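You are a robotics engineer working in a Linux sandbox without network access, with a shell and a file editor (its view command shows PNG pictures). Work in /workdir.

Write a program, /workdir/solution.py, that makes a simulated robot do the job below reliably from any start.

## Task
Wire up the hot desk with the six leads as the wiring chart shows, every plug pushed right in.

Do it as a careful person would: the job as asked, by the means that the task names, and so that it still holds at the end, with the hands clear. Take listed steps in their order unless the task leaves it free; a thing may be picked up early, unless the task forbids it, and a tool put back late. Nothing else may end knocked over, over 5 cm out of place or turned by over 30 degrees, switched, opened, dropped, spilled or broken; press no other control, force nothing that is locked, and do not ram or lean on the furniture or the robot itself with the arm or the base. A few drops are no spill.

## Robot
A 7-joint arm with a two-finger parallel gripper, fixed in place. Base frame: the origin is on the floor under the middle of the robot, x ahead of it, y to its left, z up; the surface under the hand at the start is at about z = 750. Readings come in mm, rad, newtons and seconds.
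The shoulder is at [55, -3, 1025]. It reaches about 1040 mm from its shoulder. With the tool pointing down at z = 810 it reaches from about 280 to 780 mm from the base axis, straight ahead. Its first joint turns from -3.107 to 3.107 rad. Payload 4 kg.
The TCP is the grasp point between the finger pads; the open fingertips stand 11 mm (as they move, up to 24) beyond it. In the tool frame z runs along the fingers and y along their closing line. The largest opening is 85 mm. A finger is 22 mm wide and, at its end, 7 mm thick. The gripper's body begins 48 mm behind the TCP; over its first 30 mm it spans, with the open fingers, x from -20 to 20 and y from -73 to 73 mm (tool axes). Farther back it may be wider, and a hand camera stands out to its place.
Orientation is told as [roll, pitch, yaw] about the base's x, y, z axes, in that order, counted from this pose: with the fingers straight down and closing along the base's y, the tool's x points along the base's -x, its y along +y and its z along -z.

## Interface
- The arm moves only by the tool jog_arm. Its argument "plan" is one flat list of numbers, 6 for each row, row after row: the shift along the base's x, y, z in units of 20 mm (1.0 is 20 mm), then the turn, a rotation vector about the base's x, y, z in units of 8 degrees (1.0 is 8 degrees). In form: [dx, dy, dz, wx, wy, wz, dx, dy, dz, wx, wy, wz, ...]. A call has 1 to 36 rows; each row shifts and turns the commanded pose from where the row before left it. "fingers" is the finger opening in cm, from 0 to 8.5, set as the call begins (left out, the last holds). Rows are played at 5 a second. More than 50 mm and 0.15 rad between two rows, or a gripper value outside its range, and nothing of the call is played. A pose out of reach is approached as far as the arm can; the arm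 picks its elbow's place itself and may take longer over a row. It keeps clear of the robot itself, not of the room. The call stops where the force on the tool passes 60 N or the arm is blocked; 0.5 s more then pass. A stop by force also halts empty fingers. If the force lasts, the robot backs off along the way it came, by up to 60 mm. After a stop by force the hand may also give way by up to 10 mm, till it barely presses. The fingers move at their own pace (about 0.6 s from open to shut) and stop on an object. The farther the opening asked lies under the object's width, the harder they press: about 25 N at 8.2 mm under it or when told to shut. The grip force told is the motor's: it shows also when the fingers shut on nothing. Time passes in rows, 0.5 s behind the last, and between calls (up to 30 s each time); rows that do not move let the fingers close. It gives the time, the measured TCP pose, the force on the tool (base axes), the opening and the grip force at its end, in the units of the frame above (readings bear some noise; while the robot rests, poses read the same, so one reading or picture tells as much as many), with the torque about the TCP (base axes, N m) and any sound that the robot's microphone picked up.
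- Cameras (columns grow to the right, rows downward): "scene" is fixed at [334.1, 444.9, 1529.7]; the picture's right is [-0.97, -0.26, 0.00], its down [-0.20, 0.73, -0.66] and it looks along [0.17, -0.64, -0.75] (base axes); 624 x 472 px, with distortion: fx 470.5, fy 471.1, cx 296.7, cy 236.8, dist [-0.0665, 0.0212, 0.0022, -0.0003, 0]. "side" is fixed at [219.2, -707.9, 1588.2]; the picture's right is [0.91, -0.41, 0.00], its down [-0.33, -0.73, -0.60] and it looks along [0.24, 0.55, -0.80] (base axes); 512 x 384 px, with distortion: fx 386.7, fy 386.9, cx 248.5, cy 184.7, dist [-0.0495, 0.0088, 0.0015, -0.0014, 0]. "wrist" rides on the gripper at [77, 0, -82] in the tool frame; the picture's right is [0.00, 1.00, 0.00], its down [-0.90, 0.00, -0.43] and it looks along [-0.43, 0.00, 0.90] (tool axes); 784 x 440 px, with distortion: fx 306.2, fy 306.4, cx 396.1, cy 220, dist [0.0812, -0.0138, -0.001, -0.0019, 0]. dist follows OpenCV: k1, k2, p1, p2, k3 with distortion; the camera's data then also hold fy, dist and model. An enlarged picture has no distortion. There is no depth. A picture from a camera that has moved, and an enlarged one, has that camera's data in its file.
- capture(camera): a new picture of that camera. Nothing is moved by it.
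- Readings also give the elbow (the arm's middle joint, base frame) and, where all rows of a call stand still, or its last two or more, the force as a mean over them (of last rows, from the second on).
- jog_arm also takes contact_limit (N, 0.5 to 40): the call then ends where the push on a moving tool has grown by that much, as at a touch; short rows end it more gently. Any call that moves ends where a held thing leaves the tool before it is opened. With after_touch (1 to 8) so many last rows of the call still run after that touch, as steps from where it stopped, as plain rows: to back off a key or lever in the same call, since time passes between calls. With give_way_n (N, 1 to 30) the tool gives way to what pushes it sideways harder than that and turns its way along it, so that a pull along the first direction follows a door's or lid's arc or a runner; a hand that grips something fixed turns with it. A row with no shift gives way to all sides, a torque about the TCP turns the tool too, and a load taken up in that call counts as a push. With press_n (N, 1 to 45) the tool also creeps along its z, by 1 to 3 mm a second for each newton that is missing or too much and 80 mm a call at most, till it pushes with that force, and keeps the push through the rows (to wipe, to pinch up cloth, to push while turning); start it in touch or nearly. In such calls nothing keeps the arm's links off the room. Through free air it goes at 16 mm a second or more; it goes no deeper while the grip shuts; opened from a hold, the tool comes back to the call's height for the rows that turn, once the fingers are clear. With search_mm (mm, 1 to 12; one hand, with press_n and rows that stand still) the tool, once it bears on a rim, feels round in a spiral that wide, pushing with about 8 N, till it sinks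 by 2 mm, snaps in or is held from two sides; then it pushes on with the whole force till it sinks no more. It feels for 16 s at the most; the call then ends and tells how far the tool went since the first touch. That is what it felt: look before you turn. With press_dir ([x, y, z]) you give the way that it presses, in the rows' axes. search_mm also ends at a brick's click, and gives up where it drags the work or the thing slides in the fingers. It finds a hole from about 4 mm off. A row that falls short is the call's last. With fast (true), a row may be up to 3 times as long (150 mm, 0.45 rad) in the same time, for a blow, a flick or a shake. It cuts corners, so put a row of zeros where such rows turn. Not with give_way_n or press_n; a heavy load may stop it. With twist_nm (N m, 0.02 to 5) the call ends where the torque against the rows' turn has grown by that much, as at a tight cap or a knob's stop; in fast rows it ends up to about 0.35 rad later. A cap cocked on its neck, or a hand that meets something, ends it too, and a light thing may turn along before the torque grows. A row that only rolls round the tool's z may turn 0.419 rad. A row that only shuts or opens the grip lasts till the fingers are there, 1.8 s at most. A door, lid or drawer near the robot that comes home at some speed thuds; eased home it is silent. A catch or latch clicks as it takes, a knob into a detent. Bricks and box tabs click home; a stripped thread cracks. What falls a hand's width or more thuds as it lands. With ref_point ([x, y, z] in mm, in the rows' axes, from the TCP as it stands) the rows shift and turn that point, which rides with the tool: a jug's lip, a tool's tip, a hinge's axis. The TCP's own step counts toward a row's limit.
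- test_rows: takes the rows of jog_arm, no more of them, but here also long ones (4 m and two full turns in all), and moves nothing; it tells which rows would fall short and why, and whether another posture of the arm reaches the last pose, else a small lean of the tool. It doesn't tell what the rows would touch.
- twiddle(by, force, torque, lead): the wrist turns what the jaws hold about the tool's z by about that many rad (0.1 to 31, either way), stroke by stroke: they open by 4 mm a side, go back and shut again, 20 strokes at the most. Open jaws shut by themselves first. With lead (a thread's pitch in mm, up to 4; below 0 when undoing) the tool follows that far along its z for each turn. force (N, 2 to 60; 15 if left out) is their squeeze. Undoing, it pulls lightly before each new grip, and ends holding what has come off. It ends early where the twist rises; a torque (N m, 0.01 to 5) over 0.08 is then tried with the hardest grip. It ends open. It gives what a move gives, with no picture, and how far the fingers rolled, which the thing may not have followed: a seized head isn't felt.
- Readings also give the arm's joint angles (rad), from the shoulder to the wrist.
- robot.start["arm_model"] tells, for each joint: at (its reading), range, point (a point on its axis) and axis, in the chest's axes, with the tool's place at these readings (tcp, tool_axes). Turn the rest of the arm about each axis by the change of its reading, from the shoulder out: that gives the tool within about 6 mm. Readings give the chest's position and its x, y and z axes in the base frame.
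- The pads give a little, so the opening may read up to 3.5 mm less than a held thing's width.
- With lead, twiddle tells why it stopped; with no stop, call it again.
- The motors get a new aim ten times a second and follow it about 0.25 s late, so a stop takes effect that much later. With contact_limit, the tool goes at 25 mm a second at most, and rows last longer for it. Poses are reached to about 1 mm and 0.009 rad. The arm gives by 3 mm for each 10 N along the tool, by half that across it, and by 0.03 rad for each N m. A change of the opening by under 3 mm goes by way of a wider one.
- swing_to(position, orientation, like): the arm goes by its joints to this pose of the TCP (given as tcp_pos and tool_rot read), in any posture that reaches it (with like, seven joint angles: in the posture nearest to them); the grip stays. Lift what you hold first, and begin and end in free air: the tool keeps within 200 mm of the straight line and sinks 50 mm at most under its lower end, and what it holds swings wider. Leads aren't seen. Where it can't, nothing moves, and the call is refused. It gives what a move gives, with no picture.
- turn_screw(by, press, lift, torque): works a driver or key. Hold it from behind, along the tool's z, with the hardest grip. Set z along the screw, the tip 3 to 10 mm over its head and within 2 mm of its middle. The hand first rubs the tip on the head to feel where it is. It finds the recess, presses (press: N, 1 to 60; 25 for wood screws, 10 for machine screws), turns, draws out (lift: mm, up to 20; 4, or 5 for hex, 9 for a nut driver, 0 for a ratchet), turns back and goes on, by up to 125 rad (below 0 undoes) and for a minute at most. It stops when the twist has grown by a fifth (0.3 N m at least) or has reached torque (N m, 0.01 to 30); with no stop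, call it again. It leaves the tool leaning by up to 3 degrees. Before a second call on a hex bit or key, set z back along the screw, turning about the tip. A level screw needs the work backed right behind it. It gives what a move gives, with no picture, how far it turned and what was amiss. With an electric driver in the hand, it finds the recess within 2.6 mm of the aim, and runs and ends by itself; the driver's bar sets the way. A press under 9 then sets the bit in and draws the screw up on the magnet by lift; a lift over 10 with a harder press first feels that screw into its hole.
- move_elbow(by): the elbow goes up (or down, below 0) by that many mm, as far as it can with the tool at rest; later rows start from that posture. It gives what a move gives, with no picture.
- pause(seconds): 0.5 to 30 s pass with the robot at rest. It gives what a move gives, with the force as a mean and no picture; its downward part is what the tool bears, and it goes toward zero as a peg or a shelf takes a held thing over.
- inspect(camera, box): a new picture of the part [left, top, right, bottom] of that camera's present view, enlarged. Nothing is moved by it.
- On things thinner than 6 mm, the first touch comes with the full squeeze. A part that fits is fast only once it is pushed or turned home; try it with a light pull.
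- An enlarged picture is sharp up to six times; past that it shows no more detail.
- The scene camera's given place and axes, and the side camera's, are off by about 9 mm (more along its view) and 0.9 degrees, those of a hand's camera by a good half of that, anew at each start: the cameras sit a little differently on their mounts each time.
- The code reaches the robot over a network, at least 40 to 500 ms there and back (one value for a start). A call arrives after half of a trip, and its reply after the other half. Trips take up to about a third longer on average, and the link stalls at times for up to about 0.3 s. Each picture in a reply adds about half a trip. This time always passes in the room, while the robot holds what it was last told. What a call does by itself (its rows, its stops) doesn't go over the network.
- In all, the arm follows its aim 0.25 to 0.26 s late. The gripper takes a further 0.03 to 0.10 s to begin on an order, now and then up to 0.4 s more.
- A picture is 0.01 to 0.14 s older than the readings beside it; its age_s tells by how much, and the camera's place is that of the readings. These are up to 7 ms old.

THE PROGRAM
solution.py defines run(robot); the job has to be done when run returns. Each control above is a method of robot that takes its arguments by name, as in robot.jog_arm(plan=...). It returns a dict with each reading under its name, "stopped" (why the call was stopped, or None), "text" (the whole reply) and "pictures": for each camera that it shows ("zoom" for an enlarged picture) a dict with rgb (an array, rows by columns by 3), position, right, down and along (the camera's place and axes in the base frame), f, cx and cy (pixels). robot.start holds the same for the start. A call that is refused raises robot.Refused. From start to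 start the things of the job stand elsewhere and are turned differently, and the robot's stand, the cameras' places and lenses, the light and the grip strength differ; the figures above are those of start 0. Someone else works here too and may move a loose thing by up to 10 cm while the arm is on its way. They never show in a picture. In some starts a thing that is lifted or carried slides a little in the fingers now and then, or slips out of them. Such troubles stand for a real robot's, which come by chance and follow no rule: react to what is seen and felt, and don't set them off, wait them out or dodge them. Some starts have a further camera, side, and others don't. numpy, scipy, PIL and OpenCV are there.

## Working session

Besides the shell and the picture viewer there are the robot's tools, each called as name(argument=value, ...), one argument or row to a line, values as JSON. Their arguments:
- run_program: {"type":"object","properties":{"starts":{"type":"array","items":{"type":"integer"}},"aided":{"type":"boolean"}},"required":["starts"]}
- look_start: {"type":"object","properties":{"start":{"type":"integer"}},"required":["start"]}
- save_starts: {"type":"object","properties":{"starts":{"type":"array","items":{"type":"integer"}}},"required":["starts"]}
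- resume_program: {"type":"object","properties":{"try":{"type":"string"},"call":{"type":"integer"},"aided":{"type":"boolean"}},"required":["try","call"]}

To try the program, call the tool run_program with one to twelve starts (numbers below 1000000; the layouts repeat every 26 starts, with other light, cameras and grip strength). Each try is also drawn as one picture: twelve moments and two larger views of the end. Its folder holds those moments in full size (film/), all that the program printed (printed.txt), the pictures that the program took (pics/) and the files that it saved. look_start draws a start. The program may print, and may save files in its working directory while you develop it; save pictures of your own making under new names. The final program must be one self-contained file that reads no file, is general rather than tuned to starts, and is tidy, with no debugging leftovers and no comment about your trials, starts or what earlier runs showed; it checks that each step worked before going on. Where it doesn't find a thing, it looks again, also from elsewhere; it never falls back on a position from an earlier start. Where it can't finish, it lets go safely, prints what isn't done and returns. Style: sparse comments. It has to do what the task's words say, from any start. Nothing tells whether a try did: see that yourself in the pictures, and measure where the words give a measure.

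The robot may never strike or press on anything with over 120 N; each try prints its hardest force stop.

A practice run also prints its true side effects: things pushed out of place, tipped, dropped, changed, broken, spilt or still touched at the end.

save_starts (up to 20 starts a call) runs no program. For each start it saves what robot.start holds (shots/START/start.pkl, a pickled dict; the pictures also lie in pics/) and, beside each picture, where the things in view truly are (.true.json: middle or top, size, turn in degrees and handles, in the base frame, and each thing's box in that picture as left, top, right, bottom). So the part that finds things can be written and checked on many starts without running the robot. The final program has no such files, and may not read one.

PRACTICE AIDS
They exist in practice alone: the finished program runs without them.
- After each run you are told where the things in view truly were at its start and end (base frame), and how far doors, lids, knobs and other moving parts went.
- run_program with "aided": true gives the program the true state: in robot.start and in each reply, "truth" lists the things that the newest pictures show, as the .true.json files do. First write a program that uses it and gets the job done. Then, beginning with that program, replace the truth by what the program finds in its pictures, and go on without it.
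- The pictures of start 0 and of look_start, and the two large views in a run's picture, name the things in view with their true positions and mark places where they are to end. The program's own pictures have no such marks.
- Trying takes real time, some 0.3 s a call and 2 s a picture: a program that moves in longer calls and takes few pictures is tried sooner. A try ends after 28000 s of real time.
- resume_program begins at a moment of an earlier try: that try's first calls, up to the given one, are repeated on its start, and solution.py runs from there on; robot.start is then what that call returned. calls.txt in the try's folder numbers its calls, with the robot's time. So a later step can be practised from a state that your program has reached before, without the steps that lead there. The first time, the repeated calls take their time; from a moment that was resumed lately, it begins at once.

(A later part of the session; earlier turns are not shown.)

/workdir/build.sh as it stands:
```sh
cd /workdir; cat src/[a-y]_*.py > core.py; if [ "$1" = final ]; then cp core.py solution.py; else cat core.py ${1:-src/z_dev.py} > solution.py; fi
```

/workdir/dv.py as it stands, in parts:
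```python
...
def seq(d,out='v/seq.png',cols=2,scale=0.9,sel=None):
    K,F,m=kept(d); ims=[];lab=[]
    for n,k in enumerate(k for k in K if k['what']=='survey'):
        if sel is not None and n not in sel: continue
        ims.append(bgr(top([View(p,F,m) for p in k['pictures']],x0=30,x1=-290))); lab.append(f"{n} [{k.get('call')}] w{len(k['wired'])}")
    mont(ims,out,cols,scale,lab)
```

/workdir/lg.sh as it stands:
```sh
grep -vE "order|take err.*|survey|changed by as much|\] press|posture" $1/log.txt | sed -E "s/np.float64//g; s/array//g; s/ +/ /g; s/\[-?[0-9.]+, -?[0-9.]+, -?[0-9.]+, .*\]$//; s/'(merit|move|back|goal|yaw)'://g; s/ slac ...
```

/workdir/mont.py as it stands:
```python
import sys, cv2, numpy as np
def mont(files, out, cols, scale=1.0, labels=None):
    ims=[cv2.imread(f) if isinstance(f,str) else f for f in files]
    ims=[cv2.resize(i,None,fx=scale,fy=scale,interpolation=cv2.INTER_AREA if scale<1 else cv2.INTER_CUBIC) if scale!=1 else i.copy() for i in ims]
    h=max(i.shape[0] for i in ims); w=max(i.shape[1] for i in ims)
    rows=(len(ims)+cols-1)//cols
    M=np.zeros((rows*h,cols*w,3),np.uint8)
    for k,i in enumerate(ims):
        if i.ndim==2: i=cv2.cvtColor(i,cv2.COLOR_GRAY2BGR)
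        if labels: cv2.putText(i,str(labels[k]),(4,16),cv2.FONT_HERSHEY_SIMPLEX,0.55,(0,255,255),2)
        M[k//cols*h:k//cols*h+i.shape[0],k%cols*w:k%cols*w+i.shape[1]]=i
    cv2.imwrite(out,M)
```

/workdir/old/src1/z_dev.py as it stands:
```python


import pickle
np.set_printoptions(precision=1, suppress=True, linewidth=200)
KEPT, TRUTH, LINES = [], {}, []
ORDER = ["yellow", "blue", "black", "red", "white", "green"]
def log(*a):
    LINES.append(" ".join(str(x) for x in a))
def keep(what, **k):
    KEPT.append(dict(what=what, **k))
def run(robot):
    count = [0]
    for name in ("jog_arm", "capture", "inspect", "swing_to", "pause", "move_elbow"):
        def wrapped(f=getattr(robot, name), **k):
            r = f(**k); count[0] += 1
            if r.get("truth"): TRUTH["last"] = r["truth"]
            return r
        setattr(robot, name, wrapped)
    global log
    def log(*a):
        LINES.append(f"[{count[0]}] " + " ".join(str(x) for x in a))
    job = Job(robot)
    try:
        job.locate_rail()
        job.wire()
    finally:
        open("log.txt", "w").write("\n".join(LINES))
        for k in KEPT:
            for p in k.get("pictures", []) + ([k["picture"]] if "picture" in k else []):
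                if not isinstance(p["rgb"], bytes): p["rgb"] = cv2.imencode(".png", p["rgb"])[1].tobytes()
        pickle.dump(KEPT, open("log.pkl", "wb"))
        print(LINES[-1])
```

```bash
cd /workdir && bash build.sh && python -c "import ast;ast.parse(open('solution.py').read())" && ls runs | tail -5 && df -h /workdir | tail -1
```

```text
015_start2
015_start7
016_start0
016_start2
016_start7
/dev/vda        252G  2.3G   79G   3% /
```

run_program(
  starts=[1,3,4,5,6,8,9,10,11,12,13,14],
)

```text
start 1: the program ran to its end; ended at 1007 s after 430 calls; force stops 0; side effects: none; picture: runs/017_start1/film.png
truly, at the start (base frame, mm): black lead middle [317.0, 4.0, 752.0]; black plug middle [446.0, 11.0, 756.0], turned -101.0 degrees; black plug middle [434.0, -51.0, 756.0], turned -101.0 degrees; blue lead middle [378.0, -123.0, 753.0]; blue plug middle [507.0, -109.0, 756.0], turned -98.0 degrees; blue plug middle [499.0, -172.0, 756.0], turned -98.0 degrees; yellow lead middle [319.0, 164.0, 753.0]; yellow plug middle [449.0, 169.0, 756.0], turned -102.0 degrees; yellow plug middle [435.0, 106.0, 756.0], turned -102.0 degrees; white lead middle [415.0, -602.0, 752.0]; white plug middle [530.0, -544.0, 755.0], turned -78.0 degrees; white plug middle [543.0, -607.0, 755.0], turned -78.0 degrees; green lead middle [432.0, -259.0, 752.0]; green plug middle [563.0, -270.0, 755.0], turned -109.0 degrees; green plug middle [542.0, -331.0, 755.0], turned -109.0 degrees; red lead middle [452.0, -487.0, 753.0]
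truly, at the end (base frame, mm): black lead middle [471.0, -89.0, 770.0]; black plug middle [593.0, -51.0, 792.0], turned -90.0 degrees; black plug middle [593.0, -125.0, 792.0], turned -90.0 degrees; blue lead middle [475.0, 85.0, 772.0]; blue plug middle [595.0, 170.0, 792.0], turned -90.0 degrees; blue plug middle [595.0, 1.0, 792.0], turned -90.0 degrees; yellow lead middle [492.0, -32.0, 778.0]; yellow plug middle [595.0, 110.0, 792.0], turned -90.0 degrees; yellow plug middle [595.0, -175.0, 792.0], turned -90.0 degrees; white lead middle [478.0, -298.0, 771.0]; white plug middle [593.0, -225.0, 792.0], turned -90.0 degrees; white plug middle [593.0, -398.0, 792.0], turned -90.0 degrees; green lead middle [487.0, -395.0, 772.0]; green plug middle [595.0, -275.0, 792.0], turned -90.0 degrees; green plug middle [595.0, -478.0, 792.0], turned -90.0 degrees; red lead middle [490.0, -437.0, 772.0]
[430] wired 12 pulls 8 setbacks 0 out 0 real 1520 {'swing_to': 13.1, 'jog_arm': 1197.9, 'capture': 228.6} t None

start 3: the program ran to its end; ended at 730 s after 312 calls; force stops 0; side effects: none; picture: runs/017_start3/film.png
truly, at the start (base frame, mm): black lead middle [333.0, 15.0, 752.0]; black plug middle [458.0, -14.0, 756.0], turned -117.0 degrees; black plug middle [429.0, -71.0, 756.0], turned -117.0 degrees; blue lead middle [378.0, -195.0, 753.0]; blue plug middle [501.0, -153.0, 756.0], turned -86.0 degrees; blue plug middle [506.0, -217.0, 756.0], turned -86.0 degrees; yellow lead middle [430.0, 89.0, 753.0]; yellow plug middle [560.0, 96.0, 756.0], turned -101.0 degrees; yellow plug middle [547.0, 33.0, 756.0], turned -101.0 degrees; white lead middle [422.0, -645.0, 752.0]; white plug middle [504.0, -546.0, 755.0], turned -54.0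 degrees; white plug middle [541.0, -597.0, 755.0], turned -54.0 degrees; green lead middle [353.0, -303.0, 752.0]; green plug middle [476.0, -258.0, 755.0], turned -84.0 degrees; green plug middle [482.0, -322.0, 755.0], turned -84.0 degrees; red lead middle [360.0, -439.0, 753.0]
truly, at the end (base frame, mm): black lead middle [480.0, -101.0, 771.0]; black plug middle [593.0, -101.0, 792.0], turned -90.0 degrees; black plug middle [593.0, -175.0, 792.0], turned -90.0 degrees; blue lead middle [477.0, 22.0, 771.0]; blue plug middle [595.0, 120.0, 792.0], turned -90.0 degrees; blue plug middle [594.0, -49.0, 792.0], turned -90.0 degrees; yellow lead middle [492.0, -82.0, 778.0]; yellow plug middle [594.0, 60.0, 792.0], turned -90.0 degrees; yellow plug middle [594.0, -225.0, 792.0], turned -90.0 degrees; white lead middle [476.0, -363.0, 771.0]; white plug middle [592.0, -275.0, 792.0], turned -90.0 degrees; white plug middle [592.0, -448.0, 792.0], turned -90.0 degrees; green lead middle [479.0, -426.0, 769.0]; green plug middle [595.0, -325.0, 792.0], turned -89.0 degrees; green plug middle [595.0, -528.0, 792.0], turned -89.0 degrees; red lead middle [486.0, -500.0, 772.0]
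[312] wired 12 pulls 1 setbacks 0 out 0 real 1186 {'swing_to': 14.0, 'jog_arm': 905.3, 'capture': 181.0} t None

start 4: the program ran to its end; ended at 1386 s after 659 calls; force stops 0; side effects: green lead is still touched; picture: runs/017_start4/film.png
truly, at the start (base frame, mm): black lead middle [223.0, 470.0, 753.0]; black plug middle [317.0, 555.0, 756.0], turned -67.0 degrees; black plug middle [343.0, 496.0, 756.0], turned -67.0 degrees; blue lead middle [284.0, 288.0, 753.0]; blue plug middle [389.0, 364.0, 756.0], turned -69.0 degrees; blue plug middle [413.0, 304.0, 756.0], turned -69.0 degrees; yellow lead middle [156.0, 342.0, 753.0]; yellow plug middle [145.0, 472.0, 756.0], turned -9.0 degrees; yellow plug middle [208.0, 461.0, 756.0], turned -9.0 degrees; white lead middle [589.0, 5.0, 752.0]; white plug middle [649.0, 118.0, 755.0], turned -42.0 degrees; white plug middle [696.0, 75.0, 755.0], turned -42.0 degrees; green lead middle [415.0, 225.0, 752.0]; green plug middle [530.0, 289.0, 755.0], turned -75.0 degrees; green plug middle [546.0, 227.0, 755.0], turned -75.0 degrees; red lead middle [579.0, 121.0, 753.0]
truly, at the end (base frame, mm): black lead middle [385.0, 363.0, 766.0]; black plug middle [420.0, 489.0, 792.0], turned -44.0 degrees; black plug middle [472.0, 437.0, 792.0], turned -45.0 degrees; blue lead middle [287.0, 483.0, 770.0]; blue plug middle [265.0, 645.0, 792.0], turned -41.0 degrees; blue plug middle [384.0, 525.0, 792.0], turned -41.0 degrees; yellow lead middle [331.0, 442.0, 774.0]; yellow plug middle [307.0, 604.0, 792.0], turned -44.0 degrees; yellow plug middle [508.0, 403.0, 792.0], turned -46.0 degrees; white lead middle [576.0, 205.0, 768.0]; white plug middle [543.0, 365.0, 792.0], turned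 -42.0 degrees; white plug middle [665.0, 243.0, 791.0], turned -44.0 degrees; green lead middle [655.0, 141.0, 822.0]; green plug middle [523.0, 250.0, 758.0], turned 10.0 degrees; green plug middle [643.0, 140.0, 766.0], turned -69.0 degrees; red lead middle [653.0, 41.0, 753.0]
[659] wired 10 pulls 16 setbacks 23 out 1 real 3494 {'swing_to': 14.1, 'jog_arm': 2834.2, 'capture': 498.6} t 1386.0

start 5: the program ran to its end; ended at 793 s after 364 calls; force stops 0; side effects: none; picture: runs/017_start5/film.png
truly, at the start (base frame, mm): black lead middle [379.0, -219.0, 752.0]; black plug middle [505.0, -244.0, 756.0], turned -116.0 degrees; black plug middle [478.0, -302.0, 756.0], turned -116.0 degrees; blue lead middle [264.0, -354.0, 754.0]; blue plug middle [359.0, -409.0, 756.0], turned -113.0 degrees; blue plug middle [334.0, -469.0, 756.0], turned -113.0 degrees; yellow lead middle [497.0, -139.0, 753.0]; yellow plug middle [620.0, -179.0, 756.0], turned -123.0 degrees; yellow plug middle [586.0, -233.0, 756.0], turned -123.0 degrees; white lead middle [-117.0, -599.0, 752.0]; white plug middle [11.0, -609.0, 755.0], turned -109.0 degrees; white plug middle [-10.0, -669.0, 755.0], turned -109.0 degrees; green lead middle [178.0, -311.0, 752.0]; green plug middle [274.0, -398.0, 755.0], turned -148.0 degrees; green plug middle [225.0, -434.0, 755.0], turned -145.0 degrees; red lead middle [12.0, -422.0, 753.0]
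truly, at the end (base frame, mm): black lead middle [340.0, -326.0, 769.0]; black plug middle [454.0, -384.0, 792.0], turned -135.0 degrees; black plug middle [401.0, -437.0, 791.0], turned -135.0 degrees; blue lead middle [489.0, -194.0, 772.0]; blue plug middle [611.0, -229.0, 792.0], turned -135.0 degrees; blue plug middle [492.0, -349.0, 792.0], turned -135.0 degrees; yellow lead middle [396.0, -300.0, 776.0]; yellow plug middle [569.0, -272.0, 792.0], turned -135.0 degrees; yellow plug middle [367.0, -473.0, 792.0], turned -135.0 degrees; white lead middle [187.0, -485.0, 772.0]; white plug middle [331.0, -507.0, 792.0], turned -135.0 degrees; white plug middle [208.0, -630.0, 792.0], turned -135.0 degrees; green lead middle [142.0, -535.0, 771.0]; green plug middle [297.0, -544.0, 792.0], turned -135.0 degrees; green plug middle [153.0, -688.0, 792.0], turned -135.0 degrees; red lead middle [96.0, -591.0, 772.0]
[364] wired 12 pulls 5 setbacks 0 out 0 real 1260 {'swing_to': 11.7, 'jog_arm': 967.6, 'capture': 194.6} t None

start 6: the program ran to its end; ended at 741 s after 346 calls; force stops 0; side effects: none; picture: runs/017_start6/film.png
truly, at the start (base frame, mm): black lead middle [264.0, -98.0, 752.0]; black plug middle [378.0, -39.0, 756.0], turned -77.0 degrees; black plug middle [393.0, -101.0, 756.0], turned -77.0 degrees; blue lead middle [355.0, -197.0, 753.0]; blue plug middle [461.0, -122.0, 756.0], turned -69.0 degrees; blue plug middle [484.0, -182.0, 756.0], turned -69.0 degrees; yellow lead middle [301.0, 65.0, 753.0]; yellow plug middle [427.0, 97.0, 756.0], turned -90.0 degrees; yellow plug middle [427.0, 33.0, 756.0], turned -90.0 degrees; white lead middle [319.0, -625.0, 752.0]; white plug middle [445.0, -600.0,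 755.0], turned -93.0 degrees; white plug middle [442.0, -664.0, 755.0], turned -93.0 degrees; green lead middle [347.0, -339.0, 752.0]; green plug middle [459.0, -271.0, 755.0], turned -73.0 degrees; green plug middle [478.0, -332.0, 755.0], turned -73.0 degrees; red lead middle [314.0, -439.0, 753.0]
truly, at the end (base frame, mm): black lead middle [421.0, -142.0, 769.0]; black plug middle [543.0, -101.0, 792.0], turned -90.0 degrees; black plug middle [543.0, -175.0, 791.0], turned -90.0 degrees; blue lead middle [425.0, 35.0, 771.0]; blue plug middle [544.0, 120.0, 792.0], turned -90.0 degrees; blue plug middle [544.0, -49.0, 792.0], turned -91.0 degrees; yellow lead middle [443.0, -83.0, 777.0]; yellow plug middle [545.0, 60.0, 792.0], turned -90.0 degrees; yellow plug middle [544.0, -225.0, 792.0], turned -90.0 degrees; white lead middle [426.0, -365.0, 771.0]; white plug middle [542.0, -275.0, 792.0], turned -90.0 degrees; white plug middle [542.0, -448.0, 792.0], turned -90.0 degrees; green lead middle [428.0, -426.0, 769.0]; green plug middle [545.0, -325.0, 792.0], turned -90.0 degrees; green plug middle [544.0, -528.0, 792.0], turned -90.0 degrees; red lead middle [436.0, -500.0, 771.0]
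[346] wired 12 pulls 3 setbacks 0 out 0 real 1174 {'swing_to': 12.2, 'jog_arm': 885.7, 'capture': 191.3} t None

start 8: the program ran to its end; ended at 797 s after 394 calls; force stops 0; side effects: none; picture: runs/017_start8/film.png
truly, at the start (base frame, mm): black lead middle [460.0, -70.0, 752.0]; black plug middle [551.0, 21.0, 756.0], turned -59.0 degrees; black plug middle [584.0, -35.0, 756.0], turned -59.0 degrees; blue lead middle [323.0, -273.0, 753.0]; blue plug middle [439.0, -209.0, 756.0], turned -74.0 degrees; blue plug middle [451.0, -273.0, 756.0], turned -75.0 degrees; yellow lead middle [280.0, 81.0, 752.0]; yellow plug middle [385.0, 159.0, 756.0], turned -68.0 degrees; yellow plug middle [409.0, 100.0, 756.0], turned -68.0 degrees; white lead middle [298.0, -474.0, 752.0]; white plug middle [416.0, -420.0, 756.0], turned -78.0 degrees; white plug middle [425.0, -484.0, 755.0], turned -80.0 degrees; green lead middle [418.0, -210.0, 752.0]; green plug middle [529.0, -141.0, 755.0], turned -72.0 degrees; green plug middle [548.0, -202.0, 755.0], turned -72.0 degrees; red lead middle [407.0, -399.0, 753.0]
truly, at the end (base frame, mm): black lead middle [472.0, -74.0, 768.0]; black plug middle [593.0, -51.0, 792.0], turned -90.0 degrees; black plug middle [593.0, -125.0, 792.0], turned -90.0 degrees; blue lead middle [478.0, 74.0, 773.0]; blue plug middle [595.0, 170.0, 792.0], turned -90.0 degrees; blue plug middle [594.0, 1.0, 792.0], turned -90.0 degrees; yellow lead middle [493.0, -33.0, 776.0]; yellow plug middle [594.0, 110.0, 792.0], turned -90.0 degrees; yellow plug middle [594.0, -175.0, 792.0], turned -90.0 degrees; white lead middle [477.0, -304.0, 773.0]; white plug middle [592.0, -225.0, 793.0], turned -90.0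 degrees; white plug middle [592.0, -398.0, 792.0], turned -90.0 degrees; green lead middle [481.0, -364.0, 769.0]; green plug middle [595.0, -275.0, 792.0], turned -90.0 degrees; green plug middle [595.0, -478.0, 792.0], turned -89.0 degrees; red lead middle [486.0, -450.0, 772.0]
[394] wired 12 pulls 4 setbacks 1 out 0 real 1341 {'swing_to': 15.9, 'jog_arm': 1052.4, 'capture': 186.1} t None

start 9: the program crashed; ended at 144 s after 68 calls; force stops 0; side effects: none; picture: runs/017_start9/film.png
truly, at the start (base frame, mm): black lead middle [307.0, 32.0, 753.0]; black plug middle [432.0, 59.0, 756.0], turned -88.0 degrees; black plug middle [426.0, 41.0, 756.0], turned -69.0 degrees; blue lead middle [343.0, -25.0, 754.0]; blue plug middle [470.0, -46.0, 756.0], turned -113.0 degrees; blue plug middle [446.0, -104.0, 756.0], turned -113.0 degrees; yellow lead middle [223.0, 141.0, 751.0]; yellow plug middle [333.0, 210.0, 756.0], turned -72.0 degrees; yellow plug middle [353.0, 149.0, 756.0], turned -72.0 degrees; white lead middle [251.0, -493.0, 752.0]; white plug middle [366.0, -453.0, 755.0], turned -87.0 degrees; white plug middle [381.0, -502.0, 755.0], turned -84.0 degrees; green lead middle [333.0, -299.0, 752.0]; green plug middle [416.0, -197.0, 755.0], turned -53.0 degrees; green plug middle [454.0, -249.0, 755.0], turned -53.0 degrees; red lead middle [301.0, -398.0, 754.0]
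truly, at the end (base frame, mm): black lead middle [363.0, 147.0, 754.0]; black plug middle [476.0, 137.0, 756.0], turned -107.0 degrees; black plug middle [461.0, 126.0, 757.0], turned -140.0 degrees; blue lead middle [425.0, 133.0, 775.0]; blue plug middle [544.0, 220.0, 792.0], turned -90.0 degrees; blue plug middle [544.0, 51.0, 792.0], turned -90.0 degrees; yellow lead middle [223.0, 147.0, 751.0]; yellow plug middle [333.0, 210.0, 756.0], turned -72.0 degrees; yellow plug middle [344.0, 180.0, 756.0], turned -63.0 degrees; white lead middle [251.0, -493.0, 752.0]; white plug middle [366.0, -453.0, 755.0], turned -87.0 degrees; white plug middle [381.0, -502.0, 755.0], turned -84.0 degrees; green lead middle [333.0, -299.0, 752.0]; green plug middle [416.0, -197.0, 755.0], turned -53.0 degrees; green plug middle [454.0, -249.0, 755.0], turned -53.0 degrees; red lead middle [301.0, -398.0, 754.0]
solution.py:891: RuntimeWarning: invalid value encountered in arccos
  DBG["pull"] = dict(merit=round(merit, 1), move=move, back=np.linalg.norm(spot - plug.centre[:2]).round(), goal=goal, yaw=round(yaw), lean=round(np.degrees(np.arccos(-axes[2, 2]))))
[68] wired 2 pulls 1 setbacks 0 out 0 real 392 {'swing_to': 16.8, 'jog_arm': 266.4, 'capture': 63.0} t None
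Traceback (most recent call last):
  File "solution.py", line 1188, in run
    job.wire()
    ~~~~~~~~^^
  File "solution.py", line 1162, in wire
    if any(self.work_on(desk, colour, slack) for slack in (0, 3, 8, 20) for colour in order):
       ~~~^^^^^^^^^^^^^^^^^^^^^^^^^^^^^^^^^^^^^^^^^^^^^^^^^^^^^^^^^^^^^^^^^^^^^^^^^^^^^^^^^^
  File "solution.py", line 1162, in <genexpr>
    if any(self.work_on(desk, colour, slack) for slack in (0, 3, 8, 20) for colour in order):
           ~~~~~~~~~~~~^^^^^^^^^^^^^^^^^^^^^
  File "solution.py", line 1137, in work_on
    pull = desk.pull(plug, name, slack, pulled)
  File "solution.py", line 891, in pull
    DBG["pull"] = dict(merit=round(merit, 1), move=move, back=np.linalg.norm(spot - plug.centre[:2]).round(), goal=goal, yaw=round(yaw), lean=round(np.degrees(np.arccos(-axes[2, 2]))))
                                                                                                                                              ~~~~~^^^^^^^^^^^^^^^^^^^^^^^^^^^^^^^^^^^^
ValueError: cannot convert float NaN to integer

start 10: the program ran to its end; ended at 734 s after 343 calls; force stops 0; side effects: none; picture: runs/017_start10/film.png
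truly, at the start (base frame, mm): black lead middle [403.0, -53.0, 752.0]; black plug middle [515.0, 11.0, 756.0], turned -74.0 degrees; black plug middle [529.0, -43.0, 756.0], turned -73.0 degrees; blue lead middle [432.0, -75.0, 756.0]; blue plug middle [558.0, -99.0, 757.0], turned -113.0 degrees; blue plug middle [537.0, -152.0, 756.0], turned -112.0 degrees; yellow lead middle [397.0, 266.0, 753.0]; yellow plug middle [527.0, 267.0, 756.0], turned -104.0 degrees; yellow plug middle [512.0, 205.0, 756.0], turned -104.0 degrees; white lead middle [312.0, -443.0, 752.0]; white plug middle [438.0, -465.0, 755.0], turned -114.0 degrees; white plug middle [412.0, -523.0, 755.0], turned -114.0 degrees; green lead middle [439.0, -222.0, 752.0]; green plug middle [567.0, -199.0, 755.0], turned -94.0 degrees; green plug middle [563.0, -263.0, 755.0], turned -94.0 degrees; red lead middle [384.0, -300.0, 753.0]
truly, at the end (base frame, mm): black lead middle [471.0, -38.0, 770.0]; black plug middle [593.0, -1.0, 792.0], turned -90.0 degrees; black plug middle [593.0, -75.0, 792.0], turned -90.0 degrees; blue lead middle [475.0, 136.0, 772.0]; blue plug middle [595.0, 220.0, 792.0], turned -90.0 degrees; blue plug middle [594.0, 51.0, 792.0], turned -90.0 degrees; yellow lead middle [492.0, 17.0, 778.0]; yellow plug middle [595.0, 160.0, 792.0], turned -90.0 degrees; yellow plug middle [594.0, -125.0, 792.0], turned -90.0 degrees; white lead middle [475.0, -261.0, 771.0]; white plug middle [592.0, -175.0, 792.0], turned -90.0 degrees; white plug middle [592.0, -348.0, 792.0], turned -90.0 degrees; green lead middle [479.0, -328.0, 770.0]; green plug middle [595.0, -225.0, 792.0], turned -90.0 degrees; green plug middle [595.0, -428.0, 792.0], turned -90.0 degrees; red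 lead middle [486.0, -401.0, 772.0]
[343] wired 12 pulls 4 setbacks 0 out 0 real 1160 {'swing_to': 10.5, 'jog_arm': 856.7, 'capture': 197.6} t None

start 11: the program ran to its end; ended at 625 s after 316 calls; force stops 0; side effects: none; picture: runs/017_start11/film.png
truly, at the start (base frame, mm): black lead middle [421.0, 123.0, 752.0]; black plug middle [550.0, 129.0, 756.0], turned -102.0 degrees; black plug middle [537.0, 67.0, 756.0], turned -102.0 degrees; blue lead middle [368.0, -45.0, 753.0]; blue plug middle [479.0, 24.0, 756.0], turned -72.0 degrees; blue plug middle [498.0, -37.0, 756.0], turned -72.0 degrees; yellow lead middle [344.0, 236.0, 753.0]; yellow plug middle [472.0, 258.0, 756.0], turned -94.0 degrees; yellow plug middle [467.0, 195.0, 756.0], turned -94.0 degrees; white lead middle [457.0, -556.0, 752.0]; white plug middle [550.0, -467.0, 755.0], turned -61.0 degrees; white plug middle [581.0, -523.0, 755.0], turned -61.0 degrees; green lead middle [405.0, -157.0, 752.0]; green plug middle [525.0, -105.0, 755.0], turned -81.0 degrees; green plug middle [535.0, -168.0, 755.0], turned -81.0 degrees; red lead middle [453.0, -283.0, 753.0]
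truly, at the end (base frame, mm): black lead middle [481.0, 50.0, 770.0]; black plug middle [592.0, 49.0, 791.0], turned -90.0 degrees; black plug middle [593.0, -25.0, 792.0], turned -90.0 degrees; blue lead middle [477.0, 174.0, 770.0]; blue plug middle [594.0, 270.0, 792.0], turned -90.0 degrees; blue plug middle [595.0, 101.0, 792.0], turned -90.0 degrees; yellow lead middle [493.0, 68.0, 777.0]; yellow plug middle [594.0, 210.0, 792.0], turned -90.0 degrees; yellow plug middle [594.0, -75.0, 792.0], turned -90.0 degrees; white lead middle [477.0, -222.0, 770.0]; white plug middle [593.0, -125.0, 792.0], turned -90.0 degrees; white plug middle [593.0, -298.0, 792.0], turned -90.0 degrees; green lead middle [487.0, -261.0, 772.0]; green plug middle [595.0, -175.0, 792.0], turned -90.0 degrees; green plug middle [595.0, -378.0, 792.0], turned -90.0 degrees; red lead middle [486.0, -350.0, 772.0]
[316] wired 12 pulls 1 setbacks 0 out 0 real 1088 {'swing_to': 12.3, 'jog_arm': 823.2, 'capture': 164.7} t None

start 12: the program ran to its end; ended at 761 s after 372 calls; force stops 0; side effects: none; picture: runs/017_start12/film.png
truly, at the start (base frame, mm): black lead middle [312.0, 393.0, 756.0]; black plug middle [395.0, 488.0, 756.0], turned -56.0 degrees; black plug middle [431.0, 435.0, 756.0], turned -56.0 degrees; blue lead middle [368.0, 213.0, 753.0]; blue plug middle [450.0, 313.0, 756.0], turned -54.0 degrees; blue plug middle [488.0, 262.0, 756.0], turned -54.0 degrees; yellow lead middle [209.0, 290.0, 753.0]; yellow plug middle [206.0, 420.0, 756.0], turned -13.0 degrees; yellow plug middle [268.0, 405.0, 756.0], turned -13.0 degrees; white lead middle [655.0, -77.0, 752.0]; white plug middle [737.0, 23.0, 755.0], turned -54.0 degrees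; white plug middle [774.0, -29.0, 755.0], turned -54.0 degrees; green lead middle [479.0, 149.0, 752.0]; green plug middle [564.0, 248.0, 755.0], turned -55.0 degrees; green plug middle [601.0, 196.0, 755.0], turned -55.0 degrees; red lead middle [577.0, 19.0, 753.0]
truly, at the end (base frame, mm): black lead middle [422.0, 325.0, 766.0]; black plug middle [490.0, 419.0, 791.0], turned -46.0 degrees; black plug middle [543.0, 366.0, 791.0], turned -45.0 degrees; blue lead middle [313.0, 430.0, 771.0]; blue plug middle [335.0, 576.0, 792.0], turned -45.0 degrees; blue plug middle [455.0, 457.0, 793.0], turned -45.0 degrees; yellow lead middle [407.0, 361.0, 777.0]; yellow plug middle [378.0, 534.0, 792.0], turned -45.0 degrees; yellow plug middle [579.0, 332.0, 792.0], turned -45.0 degrees; white lead middle [598.0, 146.0, 771.0]; white plug middle [613.0, 295.0, 792.0], turned -45.0 degrees; white plug middle [736.0, 173.0, 792.0], turned -45.0 degrees; green lead middle [638.0, 110.0, 770.0]; green plug middle [650.0, 262.0, 792.0], turned -45.0 degrees; green plug middle [794.0, 118.0, 792.0], turned -45.0 degrees; red lead middle [698.0, 61.0, 772.0]
[372] wired 12 pulls 6 setbacks 0 out 0 real 1273 {'swing_to': 15.5, 'jog_arm': 959.6, 'capture': 202.6} t None

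start 13: the program ran to its end; ended at 619 s after 310 calls; force stops 0; side effects: none; picture: runs/017_start13/film.png
truly, at the start (base frame, mm): black lead middle [340.0, 296.0, 752.0]; black plug middle [379.0, 416.0, 756.0], turned -28.0 degrees; black plug middle [435.0, 386.0, 756.0], turned -35.0 degrees; blue lead middle [383.0, 202.0, 754.0]; blue plug middle [458.0, 311.0, 756.0], turned -47.0 degrees; blue plug middle [496.0, 260.0, 756.0], turned -48.0 degrees; yellow lead middle [100.0, 606.0, 753.0]; yellow plug middle [218.0, 659.0, 756.0], turned -80.0 degrees; yellow plug middle [229.0, 596.0, 756.0], turned -80.0 degrees; white lead middle [559.0, -79.0, 751.0]; white plug middle [596.0, 44.0, 755.0], turned -31.0 degrees; white plug middle [651.0, 11.0, 755.0], turned -31.0 degrees; green lead middle [460.0, 246.0, 752.0]; green plug middle [555.0, 335.0, 755.0], turned -61.0 degrees; green plug middle [587.0, 279.0, 755.0], turned -61.0 degrees; red lead middle [568.0, 87.0, 753.0]
truly, at the end (base frame, mm): black lead middle [353.0, 385.0, 768.0]; black plug middle [419.0, 489.0, 792.0], turned -45.0 degrees; black plug middle [472.0, 437.0, 792.0], turned -45.0 degrees; blue lead middle [240.0, 503.0, 773.0]; blue plug middle [264.0, 647.0, 792.0], turned -45.0 degrees; blue plug middle [384.0, 527.0, 793.0], turned -46.0 degrees; yellow lead middle [336.0, 431.0, 776.0]; yellow plug middle [307.0, 604.0, 792.0], turned -45.0 degrees; yellow plug middle [509.0, 403.0, 792.0], turned -45.0 degrees; white lead middle [521.0, 223.0, 772.0]; white plug middle [542.0, 366.0, 792.0], turned -45.0 degrees; white plug middle [665.0, 244.0, 792.0], turned -45.0 degrees; green lead middle [614.0, 162.0, 773.0]; green plug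 middle [580.0, 333.0, 792.0], turned -45.0 degrees; green plug middle [723.0, 189.0, 792.0], turned -45.0 degrees; red lead middle [624.0, 135.0, 772.0]
[310] wired 12 pulls 1 setbacks 0 out 0 real 1066 {'swing_to': 14.1, 'jog_arm': 798.0, 'capture': 167.4} t None

start 14: the program ran to its end; ended at 874 s after 439 calls; force stops 0; side effects: none; picture: runs/017_start14/film.png
truly, at the start (base frame, mm): black lead middle [404.0, 138.0, 752.0]; black plug middle [531.0, 139.0, 756.0], turned -105.0 degrees; black plug middle [517.0, 76.0, 756.0], turned -105.0 degrees; blue lead middle [435.0, -106.0, 755.0]; blue plug middle [530.0, -17.0, 756.0], turned -61.0 degrees; blue plug middle [560.0, -73.0, 756.0], turned -61.0 degrees; yellow lead middle [290.0, 219.0, 752.0]; yellow plug middle [419.0, 224.0, 756.0], turned -103.0 degrees; yellow plug middle [406.0, 160.0, 757.0], turned -102.0 degrees; white lead middle [366.0, -515.0, 752.0]; white plug middle [451.0, -419.0, 755.0], turned -56.0 degrees; white plug middle [487.0, -472.0, 755.0], turned -56.0 degrees; green lead middle [389.0, -106.0, 753.0]; green plug middle [515.0, -139.0, 756.0], turned -115.0 degrees; green plug middle [487.0, -190.0, 755.0], turned -113.0 degrees; red lead middle [340.0, -232.0, 753.0]
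truly, at the end (base frame, mm): black lead middle [472.0, 21.0, 767.0]; black plug middle [593.0, 49.0, 792.0], turned -90.0 degrees; black plug middle [593.0, -25.0, 791.0], turned -90.0 degrees; blue lead middle [475.0, 183.0, 772.0]; blue plug middle [595.0, 270.0, 792.0], turned -90.0 degrees; blue plug middle [595.0, 101.0, 792.0], turned -90.0 degrees; yellow lead middle [513.0, 38.0, 780.0]; yellow plug middle [594.0, 210.0, 792.0], turned -89.0 degrees; yellow plug middle [595.0, -75.0, 792.0], turned -90.0 degrees; white lead middle [476.0, -212.0, 770.0]; white plug middle [592.0, -125.0, 792.0], turned -90.0 degrees; white plug middle [592.0, -298.0, 792.0], turned -90.0 degrees; green lead middle [518.0, -220.0, 780.0]; green plug middle [595.0, -175.0, 792.0], turned -91.0 degrees; green plug middle [595.0, -378.0, 792.0], turned -90.0 degrees; red lead middle [486.0, -350.0, 772.0]
[439] wired 12 pulls 11 setbacks 0 out 0 real 1623 {'swing_to': 12.4, 'jog_arm': 1251.6, 'capture': 231.5} t None
```

```bash
cd /workdir && ls runs/017_start4 && bash lg.sh runs/017_start4 170 | head -150
```

```text
calls.txt
film
film.png
log.pkl
log.txt
pics
printed.txt
solution.py
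[13] cal 0.82 [552.6 376.3 749.9] 45.02 [ 2.1 1.3 -8.7] [0.2 0.5 0.6] 19 shoulder [-611.3 78.2 274.9]
[21] PLUG black [-60.7 233.1] -22 DOCK POWER lean 15 op 21
[28] push DOCK POWER [ 2.5 -0. -0.2] [-12. -0.1 4.5] 'snap' 
[37] PLUG black [-34. 295.] 6 OUTLET POWER lean 15 op 21
[43] push OUTLET POWER [ 2.1 -0. -0.1] [-12.8 1.6 0.7] 'snap' 
[52] PLUG blue [-124.4 107. ] -23 PHONE NET lean 15 op 23
[60] push PHONE NET [ 1.7 0.1 -0.5] [-12.4 -1.8 3.2] 'snap' 
[69] PULL blue [-69. 164.9] -33 {'black'} { 1.4,  ([-100., -60., 30.]),  132.0,  ([-145.7, 175. ]),  0, 'lean': 0}
[74] dragged [27.9 17.2 7.5] 3.4 [ 2.5 1.3 -0.5]
[84] PULL blue [-202.8 206.5] -67 {'black'} { 11.3,  ([90., 60., 67.]),  14.0,  ([-104.3, 279.4]),  0, 'lean': 0}
[90] dragged [-0.2 -0.3 6.5] 14.5 [-0.1 -0.9 0.5]
[100] PLUG blue [-102.7 280.4] 0 OUTLET DATA lean 15 op 23
[106] push OUTLET DATA [-3. 0.2 1.1] [-1.5 0.1 2.2] '' 
[109] push OUTLET DATA [4.2 0.2 0. ] [-11.5 -1.5 2.6] 'snap' 
[118] PLUG yellow [-167.9 277.2] 24 DOCK LAN lean 15 op 23
[125] push DOCK LAN [ 1.6 -0.1 -0.4] [-10.4 -0.6 2.1] 'snap' 
[134] PLUG yellow [-163.7 425.9] 103 PHONE PC lean 15 op 23
[142] push PHONE PC [ 1.3 0.2 -0.8] [-12. -0.4 1.4] 'snap' 
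[151] PULL white [-113.5 -250.6] 0 {'red'} { 7.6,  ([-40., -20., 0.]),  37.0,  ([-153.6, -269.6]),  2, 'lean': 0}
[156] dragged [0.3 0.2 7.3] 2.8 [ 0.4 -0.1 -0.1]
[166] PLUG green [-111. -100.1] -30 SPEAKER AUDIO lean 20 op 19
[176] push SPEAKER AUDIO [ 1.1 -0.3 -1.4] [-0.8 0.7 0.5] 'snap' 
[185] PLUG green [-71.8 -45.8] 28 DOCK AUDIO lean 15 op 19
[194] push DOCK AUDIO [ 1.9 -0.3 -0.9] [-11.7 0.6 2.6] 'snap' 
[203] PLUG white [-151.9 -267. ] 3 DOCK USB lean 15 op 25
[210] push DOCK USB [ 0.7 -0.2 -0.1] [-12.8 0.4 3.1] 'snap' 
[219] PLUG white [-128.9 -292.3] -52 READER USB lean 20 op 25
[225] push READER USB [ 0.7 -0.1 -0.4] [-12.1 2.1 3.6] 'snap' 
[234] PULL red [ -26. -250.1] -24 {'green'} { -3.0,  ([-50., 50., 0.]),  47.0,  ([ -76.8, -201.7]),  -27, 'lean': 0}
[239] dragged [1.1 0. 6.1] 3.8 [0.2 0.6 0.8]
[249] PULL red [ -73.5 -201.5] -22 {'red'} { -2.7,  ([-50., 20., 0.]),  37.0,  ([-123.5, -181.6]),  -22, 'lean': 0}
[254] dragged [ 0.7 -1.6 7.1] 4.2 [-0.4 -0.4 -0.1]
[264] PLUG red [-122.4 -185.1] -20 MONITOR VIDEO lean 15 op 29
[271] push MONITOR VIDEO [ 1.5 -0.2 -0.6] [-10.5 1.2 2. ] 'snap' 
[280] PULL red [ -28.1 -187.9] 2 {'white'} { 8.6,  ([-50., -30., 0.]),  37.0,  ([ -78.2, -216.6]),  4, 'lean': 15}
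[285] dragged [-0.2 -0.8 7.5] 4.3 [0.4 0.6 0. ]
[295] PULL red [ -26. -188.3] 12 {'white'} { 0.5,  ([-60. , -20. , -11.5]),  37.0,  ([ -85.5, -214.6]),  2, 'lean': 0}
[300] dragged [0. 0.4 6.3] 4.0 [-0.3 -0.1 -0.6]
[310] PULL red [ -25. -182.] 14 {'white'} { -6.7,  ([-80., -70., 0.]),  37.0,  ([-105.4, -250.6]),  16, 'lean': 15}
[315] dragged [1.8 1.4 6.6] 3.9 [ 0.5 -0.2 -0.3]
[318] short: stopped in row 4: the arm was blocked; the commanded pose is now the measured one [-134.3 -217.3 175.1] 
[319] short: stopped in row 3: the arm was blocked; the commanded pose is now the measured one [-137.4 -212.2 223.9] 
[326] PULL red [ -25.3 -280. ] -38 {'black', 'green'} { 19.9,  ([-60. , 150. , 38.5]),  42.0,  ([ -77.1, -109.7]),  -8, 'lean': 30}
[328] LANDED HIGH [-11.1 -7. 17.4]
[337] CAME OUT {'MONITOR VIDEO'}
[337] PULL red [ -31.4 -283.6] -38 {'black', 'green'} { 15.7,  ([ -50., -140., 0.]),  57.0,  ([ -74.4, -405.5]),  -19, 'lean': 0}
[339] LANDED HIGH [ -4.8 -11.2 18.4]
[348] PLUG red [ -41.5 -314.1] -27 MONITOR VIDEO lean 25 op 26
[350] LANDED HIGH [-10.2 -7.3 18.3]
[351] SETBACK
[359] PLUG red [ -41.4 -315.3] -23 MONITOR VIDEO lean 15 op 26
[361] LANDED HIGH [-7.3 -8.3 19.7]
[362] SETBACK
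[370] PLUG red [ -41.8 -315.4] -22 MONITOR VIDEO lean 20 op 26
[372] LANDED HIGH [-7.7 -7.8 19. ]
[373] SETBACK
[381] PLUG red [ -40.1 -317.4] -20 MONITOR VIDEO lean 15 op 29
[383] LANDED HIGH [-7.9 -7.9 19.9]
[384] SETBACK
[392] PLUG red [ -39.8 -318.3] -18 MONITOR VIDEO lean 15 op 26
[394] LANDED HIGH [-5.8 -8. 20.8]
[395] SETBACK
[403] PLUG red [ -38.9 -319.9] -16 MONITOR VIDEO lean 47 op 29
[405] LANDED HIGH [-12.6 -8. 17.5]
[406] SETBACK
[414] PLUG red [ -38.9 -320.2] -17 MONITOR VIDEO lean 15 op 29
[416] LANDED HIGH [-7.5 -7.7 22.4]
[417] SETBACK
[425] PLUG red [ -41.2 -321.7] -17 MONITOR VIDEO lean 15 op 29
[427] LANDED HIGH [-8. -7.4 23.9]
[428] SETBACK
[436] PLUG red [ -41.4 -323.4] -13 MONITOR VIDEO lean 15 op 29
[438] LANDED HIGH [-8.4 -7.1 25. ]
[439] SETBACK
[447] PLUG red [ -41.6 -325.4] -13 MONITOR VIDEO lean 15 op 29
[449] LANDED HIGH [-8.5 -7.2 25. ]
[450] SETBACK
[458] PLUG red [ -41.4 -327.4] -12 MONITOR VIDEO lean 15 op 29
[460] LANDED HIGH [-8.6 -6. 26.4]
[461] SETBACK
[469] PLUG red [ -42.3 -330. ] -7 MONITOR VIDEO lean 15 op 29
[471] LANDED HIGH [-8.4 -6.6 27.3]
[472] SETBACK
[480] PULL red [ -32.4 -283.1] -23 set() { 28.7,  ([-110., 30., 0.]),  37.0,  ([-142.2, -252.7]),  -22, 'lean': 15}
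[482] LANDED HIGH [-9. -5.2 26.5]
[491] PLUG red [ -41.5 -332.6] -8 MONITOR VIDEO lean 15 op 29
[493] LANDED HIGH [-9.8 -4.1 27.2]
[494] SETBACK
[502] PLUG red [ -42.1 -336.4] -6 MONITOR VIDEO lean 15 op 29
[504] LANDED HIGH [-10.2 -4.8 28.5]
[505] SETBACK
[513] PULL red [ -32.6 -283.6] -12 set() { 38.4,  ([-110. , -130. , 11.5]),  37.0,  ([-141.9, -403.2]),  5, 'lean': 0}
[515] LANDED HIGH [-7.3 -5.9 27.8]
[524] PLUG red [ -42. -338.7] -4 MONITOR VIDEO lean 15 op 29
[526] LANDED HIGH [-8.9 -6.4 28.7]
[527] SETBACK
[535] PLUG red [ -41.7 -343.9] 0 MONITOR VIDEO lean 15 op 29
[537] LANDED HIGH [-10.3 -5.5 30.3]
[538] SETBACK
[546] PULL red [ -34.9 -287.4] -7 set() { 39.2,  ([-150., -130., 0.]),  14.0,  ([-184.9, -417.4]),  -7, 'lean': 30}
[548] LANDED HIGH [-12.6 -4.7 27.9]
[557] PLUG red [ -42.3 -345.8] 0 MONITOR VIDEO lean 15 op 29
[559] LANDED HIGH [-9.5 -6.1 30.3]
[560] SETBACK
[568] PLUG red [ -42.4 -347.9] 0 MONITOR VIDEO lean 15 op 29
[570] LANDED HIGH [-11.4 -4.8 29.9]
[571] SETBACK
[579] PULL red [ -37. -291.5] -6 set() { 44.5,  ([ -80., -140., 0.]),  7.0,  ([-117. , -431.5]),  -6, 'lean': 45}
[581] LANDED HIGH [-16.5 -4.8 27.6]
[590] PLUG red [ -42.4 -349.1] 0 MONITOR VIDEO lean 15 op 29
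[592] LANDED HIGH [-10.1 -4.1 30.6]
[593] SETBACK
[601] PLUG red [ -39. -294.8] -4 DOCK VIDEO lean 47 op 29
[603] LANDED HIGH [-15.8 -4.4 28.3]
[604] SETBACK
[612] PULL red [ -39.7 -297.1] -6 set() { 54.0,  ([-120. , -150. , 5.5]),  0.0,  ([-159.7, -447.1]),  0, 'lean': 45}
[614] LANDED HIGH [-16. -4.6 29. ]
[623] PLUG red [ -40.3 -298.4] -6 DOCK VIDEO lean 30 op 29
[625] LANDED HIGH [-12.4 -3.3 31.6]
[626] SETBACK
[634] PLUG red [ -40.1 -298.7] -7 DOCK VIDEO lean 30 op 29
[636] LANDED HIGH [-11.8 -3.4 30.3]
[637] SETBACK
[645] PULL red [ -40.4 -298.8] -6 set() { 57.8,  ([ -10. , -150. , 5.5]),  0.0,  ([ -50.4, -448.8]),  0, 'lean': 30}
[647] LANDED HIGH [-12.7 -3.5 32. ]
[656] PLUG red [ -40.9 -298.9] -6 DOCK VIDEO lean 30 op 29
[658] LANDED HIGH [-13.4 -4.7 31.2]
[659] SETBACK
[659] wired 10 pulls 16 setbacks 23 out 1 real 3494 {'swing_to': 14.1, 'jog_arm': 2834.2, 'capture': 498.6} t 1386.0
```

View /workdir/runs/017_start4/film.png

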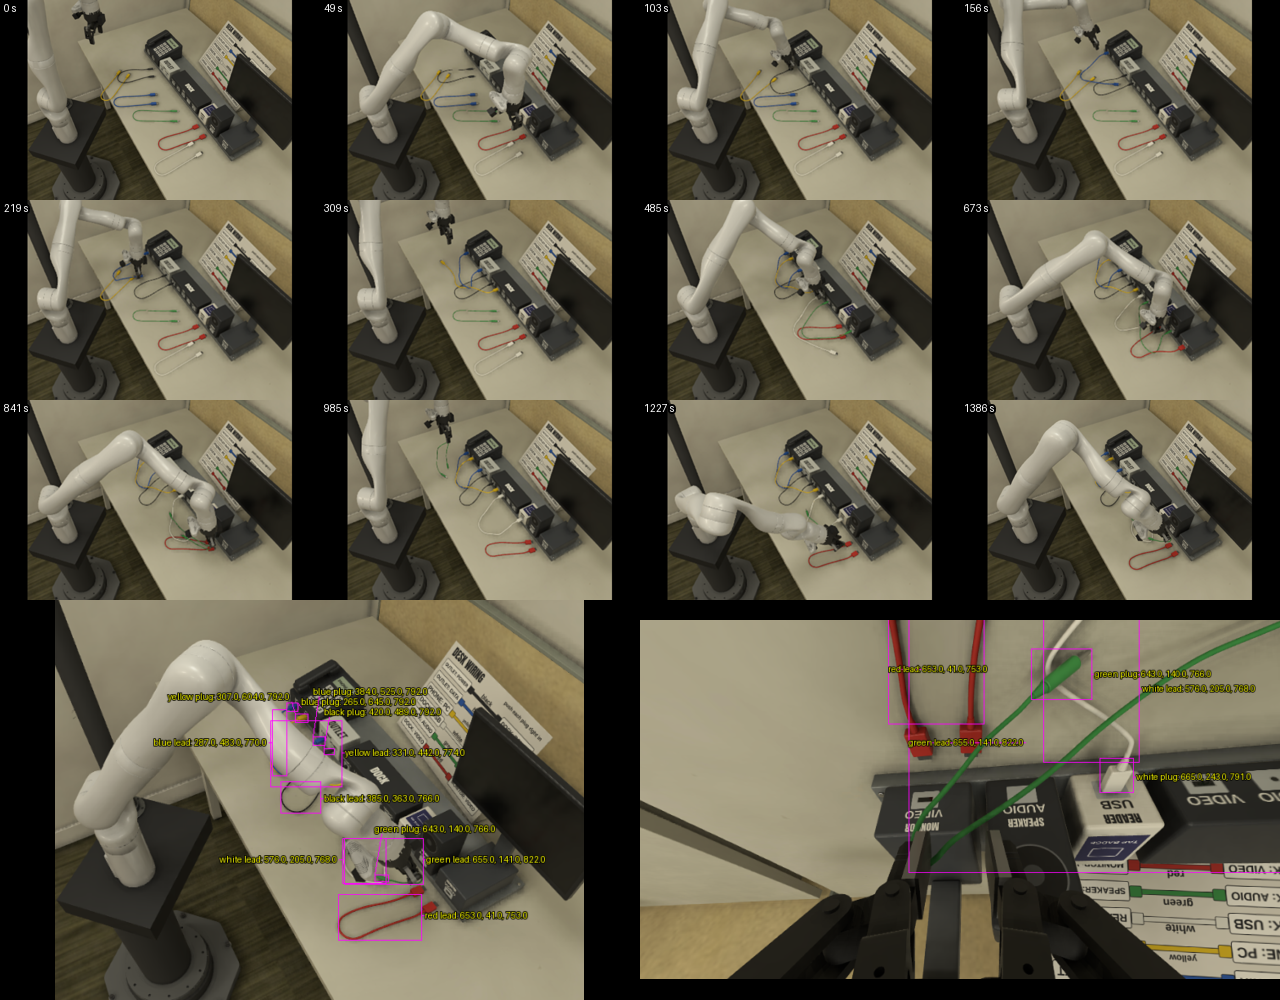

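```bash
cd /workdir && grep -E "survey|order" runs/017_start4/log.txt | head -44 | cut -c1-260 && python -c "
from dv import *
seq('runs/017_start4',cols=2,scale=0.75,sel=[0,9,10,14,15,16,17,18,19,20,21,22])"; sed -n 308,322p runs/017_start4/calls.txt | cut -c1-250
```

```text
[21] survey 0 black:[(-37,292,-21,0.84),(-60,233,-21,0.82)] blue:[(-150,47,-24,0.86),(-124,106,-23,0.85)] yellow:[(-183,303,34,0.8),(-221,354,34,0.75)] white:[(-110,-314,0,0.82),(-113,-250,0,0.81)] green:[(-79,-44,-30,0.83),(-111,-100,-30,0.8)] red:[(-35,-180,
[21] order ['black', 'yellow', 'blue', 'white', 'red', 'green'] looks 0
[37] survey 1 black:[(-33,294,5,0.85)] blue:[(-150,48,-24,0.87),(-123,107,-21,0.79)] yellow:[(-166,259,20,0.82),(-221,355,35,0.78)] white:[(-110,-313,0,0.81),(-113,-250,1,0.79)] green:[(-78,-44,-30,0.84),(-111,-100,-30,0.81)] red:[(-36,-180,-1,0.9),(-37,-244,-
[37] order ['black', 'white', 'red', 'blue', 'yellow', 'green'] looks 0
[52] survey 2 blue:[(-124,107,-23,0.86),(-150,48,-24,0.86)] yellow:[(-164,254,17,0.85),(-221,355,35,0.78)] white:[(-110,-313,0,0.81),(-113,-250,0,0.81)] green:[(-78,-44,-30,0.82),(-111,-100,-30,0.79)] red:[(-35,-180,-1,0.9),(-37,-244,-1,0.88)]
[52] order ['blue', 'yellow', 'white', 'red', 'green'] looks 0
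[69] survey 3 blue:[(-69,164,-33,0.84)] yellow:[(-170,267,20,0.78),(-221,355,35,0.77)] white:[(-110,-313,0,0.8),(-113,-250,0,0.79)] green:[(-78,-44,-30,0.83),(-111,-100,-30,0.81)] red:[(-36,-180,-1,0.89),(-37,-244,-1,0.89)]
[69] order ['blue', 'yellow', 'white', 'red', 'green'] looks 0
[84] survey 4 blue:[(-202,206,-67,0.84)] yellow:[(-170,268,20,0.84),(-221,355,35,0.78)] white:[(-110,-313,0,0.8),(-113,-250,0,0.79)] green:[(-78,-44,-30,0.83),(-110,-99,-28,0.8)] red:[(-35,-180,-1,0.89),(-37,-244,-1,0.89)]
[84] order ['blue', 'yellow', 'white', 'red', 'green'] looks 0
[100] survey 5 blue:[(-102,280,0,0.78)] yellow:[(-221,355,34,0.72),(-168,276,24,0.69)] white:[(-110,-314,0,0.81),(-113,-250,0,0.8)] green:[(-78,-44,-30,0.84),(-111,-100,-30,0.81)] red:[(-35,-180,-1,0.9),(-37,-244,0,0.88)]
[100] order ['blue', 'yellow', 'white', 'red', 'green'] looks 0
[118] survey 6 yellow:[(-167,277,24,0.82),(-221,355,35,0.78)] white:[(-110,-314,0,0.82),(-113,-250,0,0.8)] green:[(-78,-44,-30,0.82),(-111,-99,-30,0.8)] red:[(-36,-180,-1,0.9),(-37,-244,-1,0.89)]
[118] order ['yellow', 'white', 'red', 'green'] looks 0
[134] survey 7 yellow:[(-163,425,103,0.86)] white:[(-113,-250,0,0.81),(-110,-314,0,0.81)] green:[(-79,-44,-31,0.82),(-111,-100,-30,0.81)] red:[(-35,-180,0,0.89),(-37,-244,-1,0.89)]
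[134] order ['yellow', 'white', 'red', 'green'] looks 0
[151] survey 8 white:[(-110,-314,0,0.78),(-113,-250,0,0.78)] green:[(-78,-44,-30,0.83),(-110,-100,-30,0.81)] red:[(-35,-180,-1,0.89),(-38,-245,-1,0.89)]
[151] order ['white', 'red', 'green'] looks 0
[166] survey 9 white:[(-110,-314,0,0.8),(-152,-267,0,0.77)] green:[(-78,-44,-30,0.84),(-111,-100,-30,0.81)] red:[(-36,-180,-1,0.89),(-37,-244,-4,0.88)]
[166] order ['green', 'white', 'red'] looks 0
[185] survey 10 white:[(-110,-314,0,0.8),(-151,-267,0,0.78)] green:[(-71,-45,28,0.84)] red:[(-35,-180,-1,0.89),(-37,-244,-4,0.84)]
[185] order ['green', 'white', 'red'] looks 0
[203] survey 11 white:[(-110,-314,0,0.79),(-151,-266,3,0.78)] red:[(-35,-180,-1,0.9),(-37,-244,-3,0.78)]
[203] order ['white', 'red'] looks 0
[219] survey 12 white:[(-128,-292,-51,0.83)] red:[(-24,-185,-23,0.79),(-36,-243,-13,0.79)]
[219] order ['white', 'red'] looks 0
[234] survey 13 red:[(-25,-250,-24,0.74),(-22,-189,-35,0.67)]
[234] order ['red'] looks 0
[249] survey 14 red:[(-73,-201,-21,0.83),(-53,-180,-30,0.74)]
[249] order ['red'] looks 0
[264] survey 15 red:[(-122,-185,-20,0.88),(-86,-164,-33,0.79)]
[264] order ['red'] looks 0
[280] survey 16 red:[(-28,-187,1,0.67)]
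[280] order ['red'] looks 0
[295] survey 17 red:[(-26,-188,11,0.72)]
[295] order ['red'] looks 0
[310] survey 18 red:[(-24,-182,14,0.73)]
[310] order ['red'] looks 0
[326] survey 19 red:[(-25,-279,-38,0.69)]
[326] order ['red'] looks 0
[337] survey 20 red:[(-41,-314,-27,0.86),(-31,-283,-38,0.81)]
[337] order ['red'] looks 0
[348] survey 21 red:[(-41,-314,-27,0.86),(-33,-282,-41,0.83)]
[348] order ['red'] looks 0
308 689.2 s capture
309 691.5 s jog_arm
310 691.7 s capture
311 697.4 s jog_arm
312 701.3 s jog_arm
313 703.3 s jog_arm
314 704.9 s jog_arm
315 711.4 s jog_arm
316 712.6 s jog_arm
317 715.5 s jog_arm
318 717.6 s jog_arm
319 719.4 s jog_arm
320 719.7 s capture
321 721.6 s jog_arm
322 721.8 s capture
```

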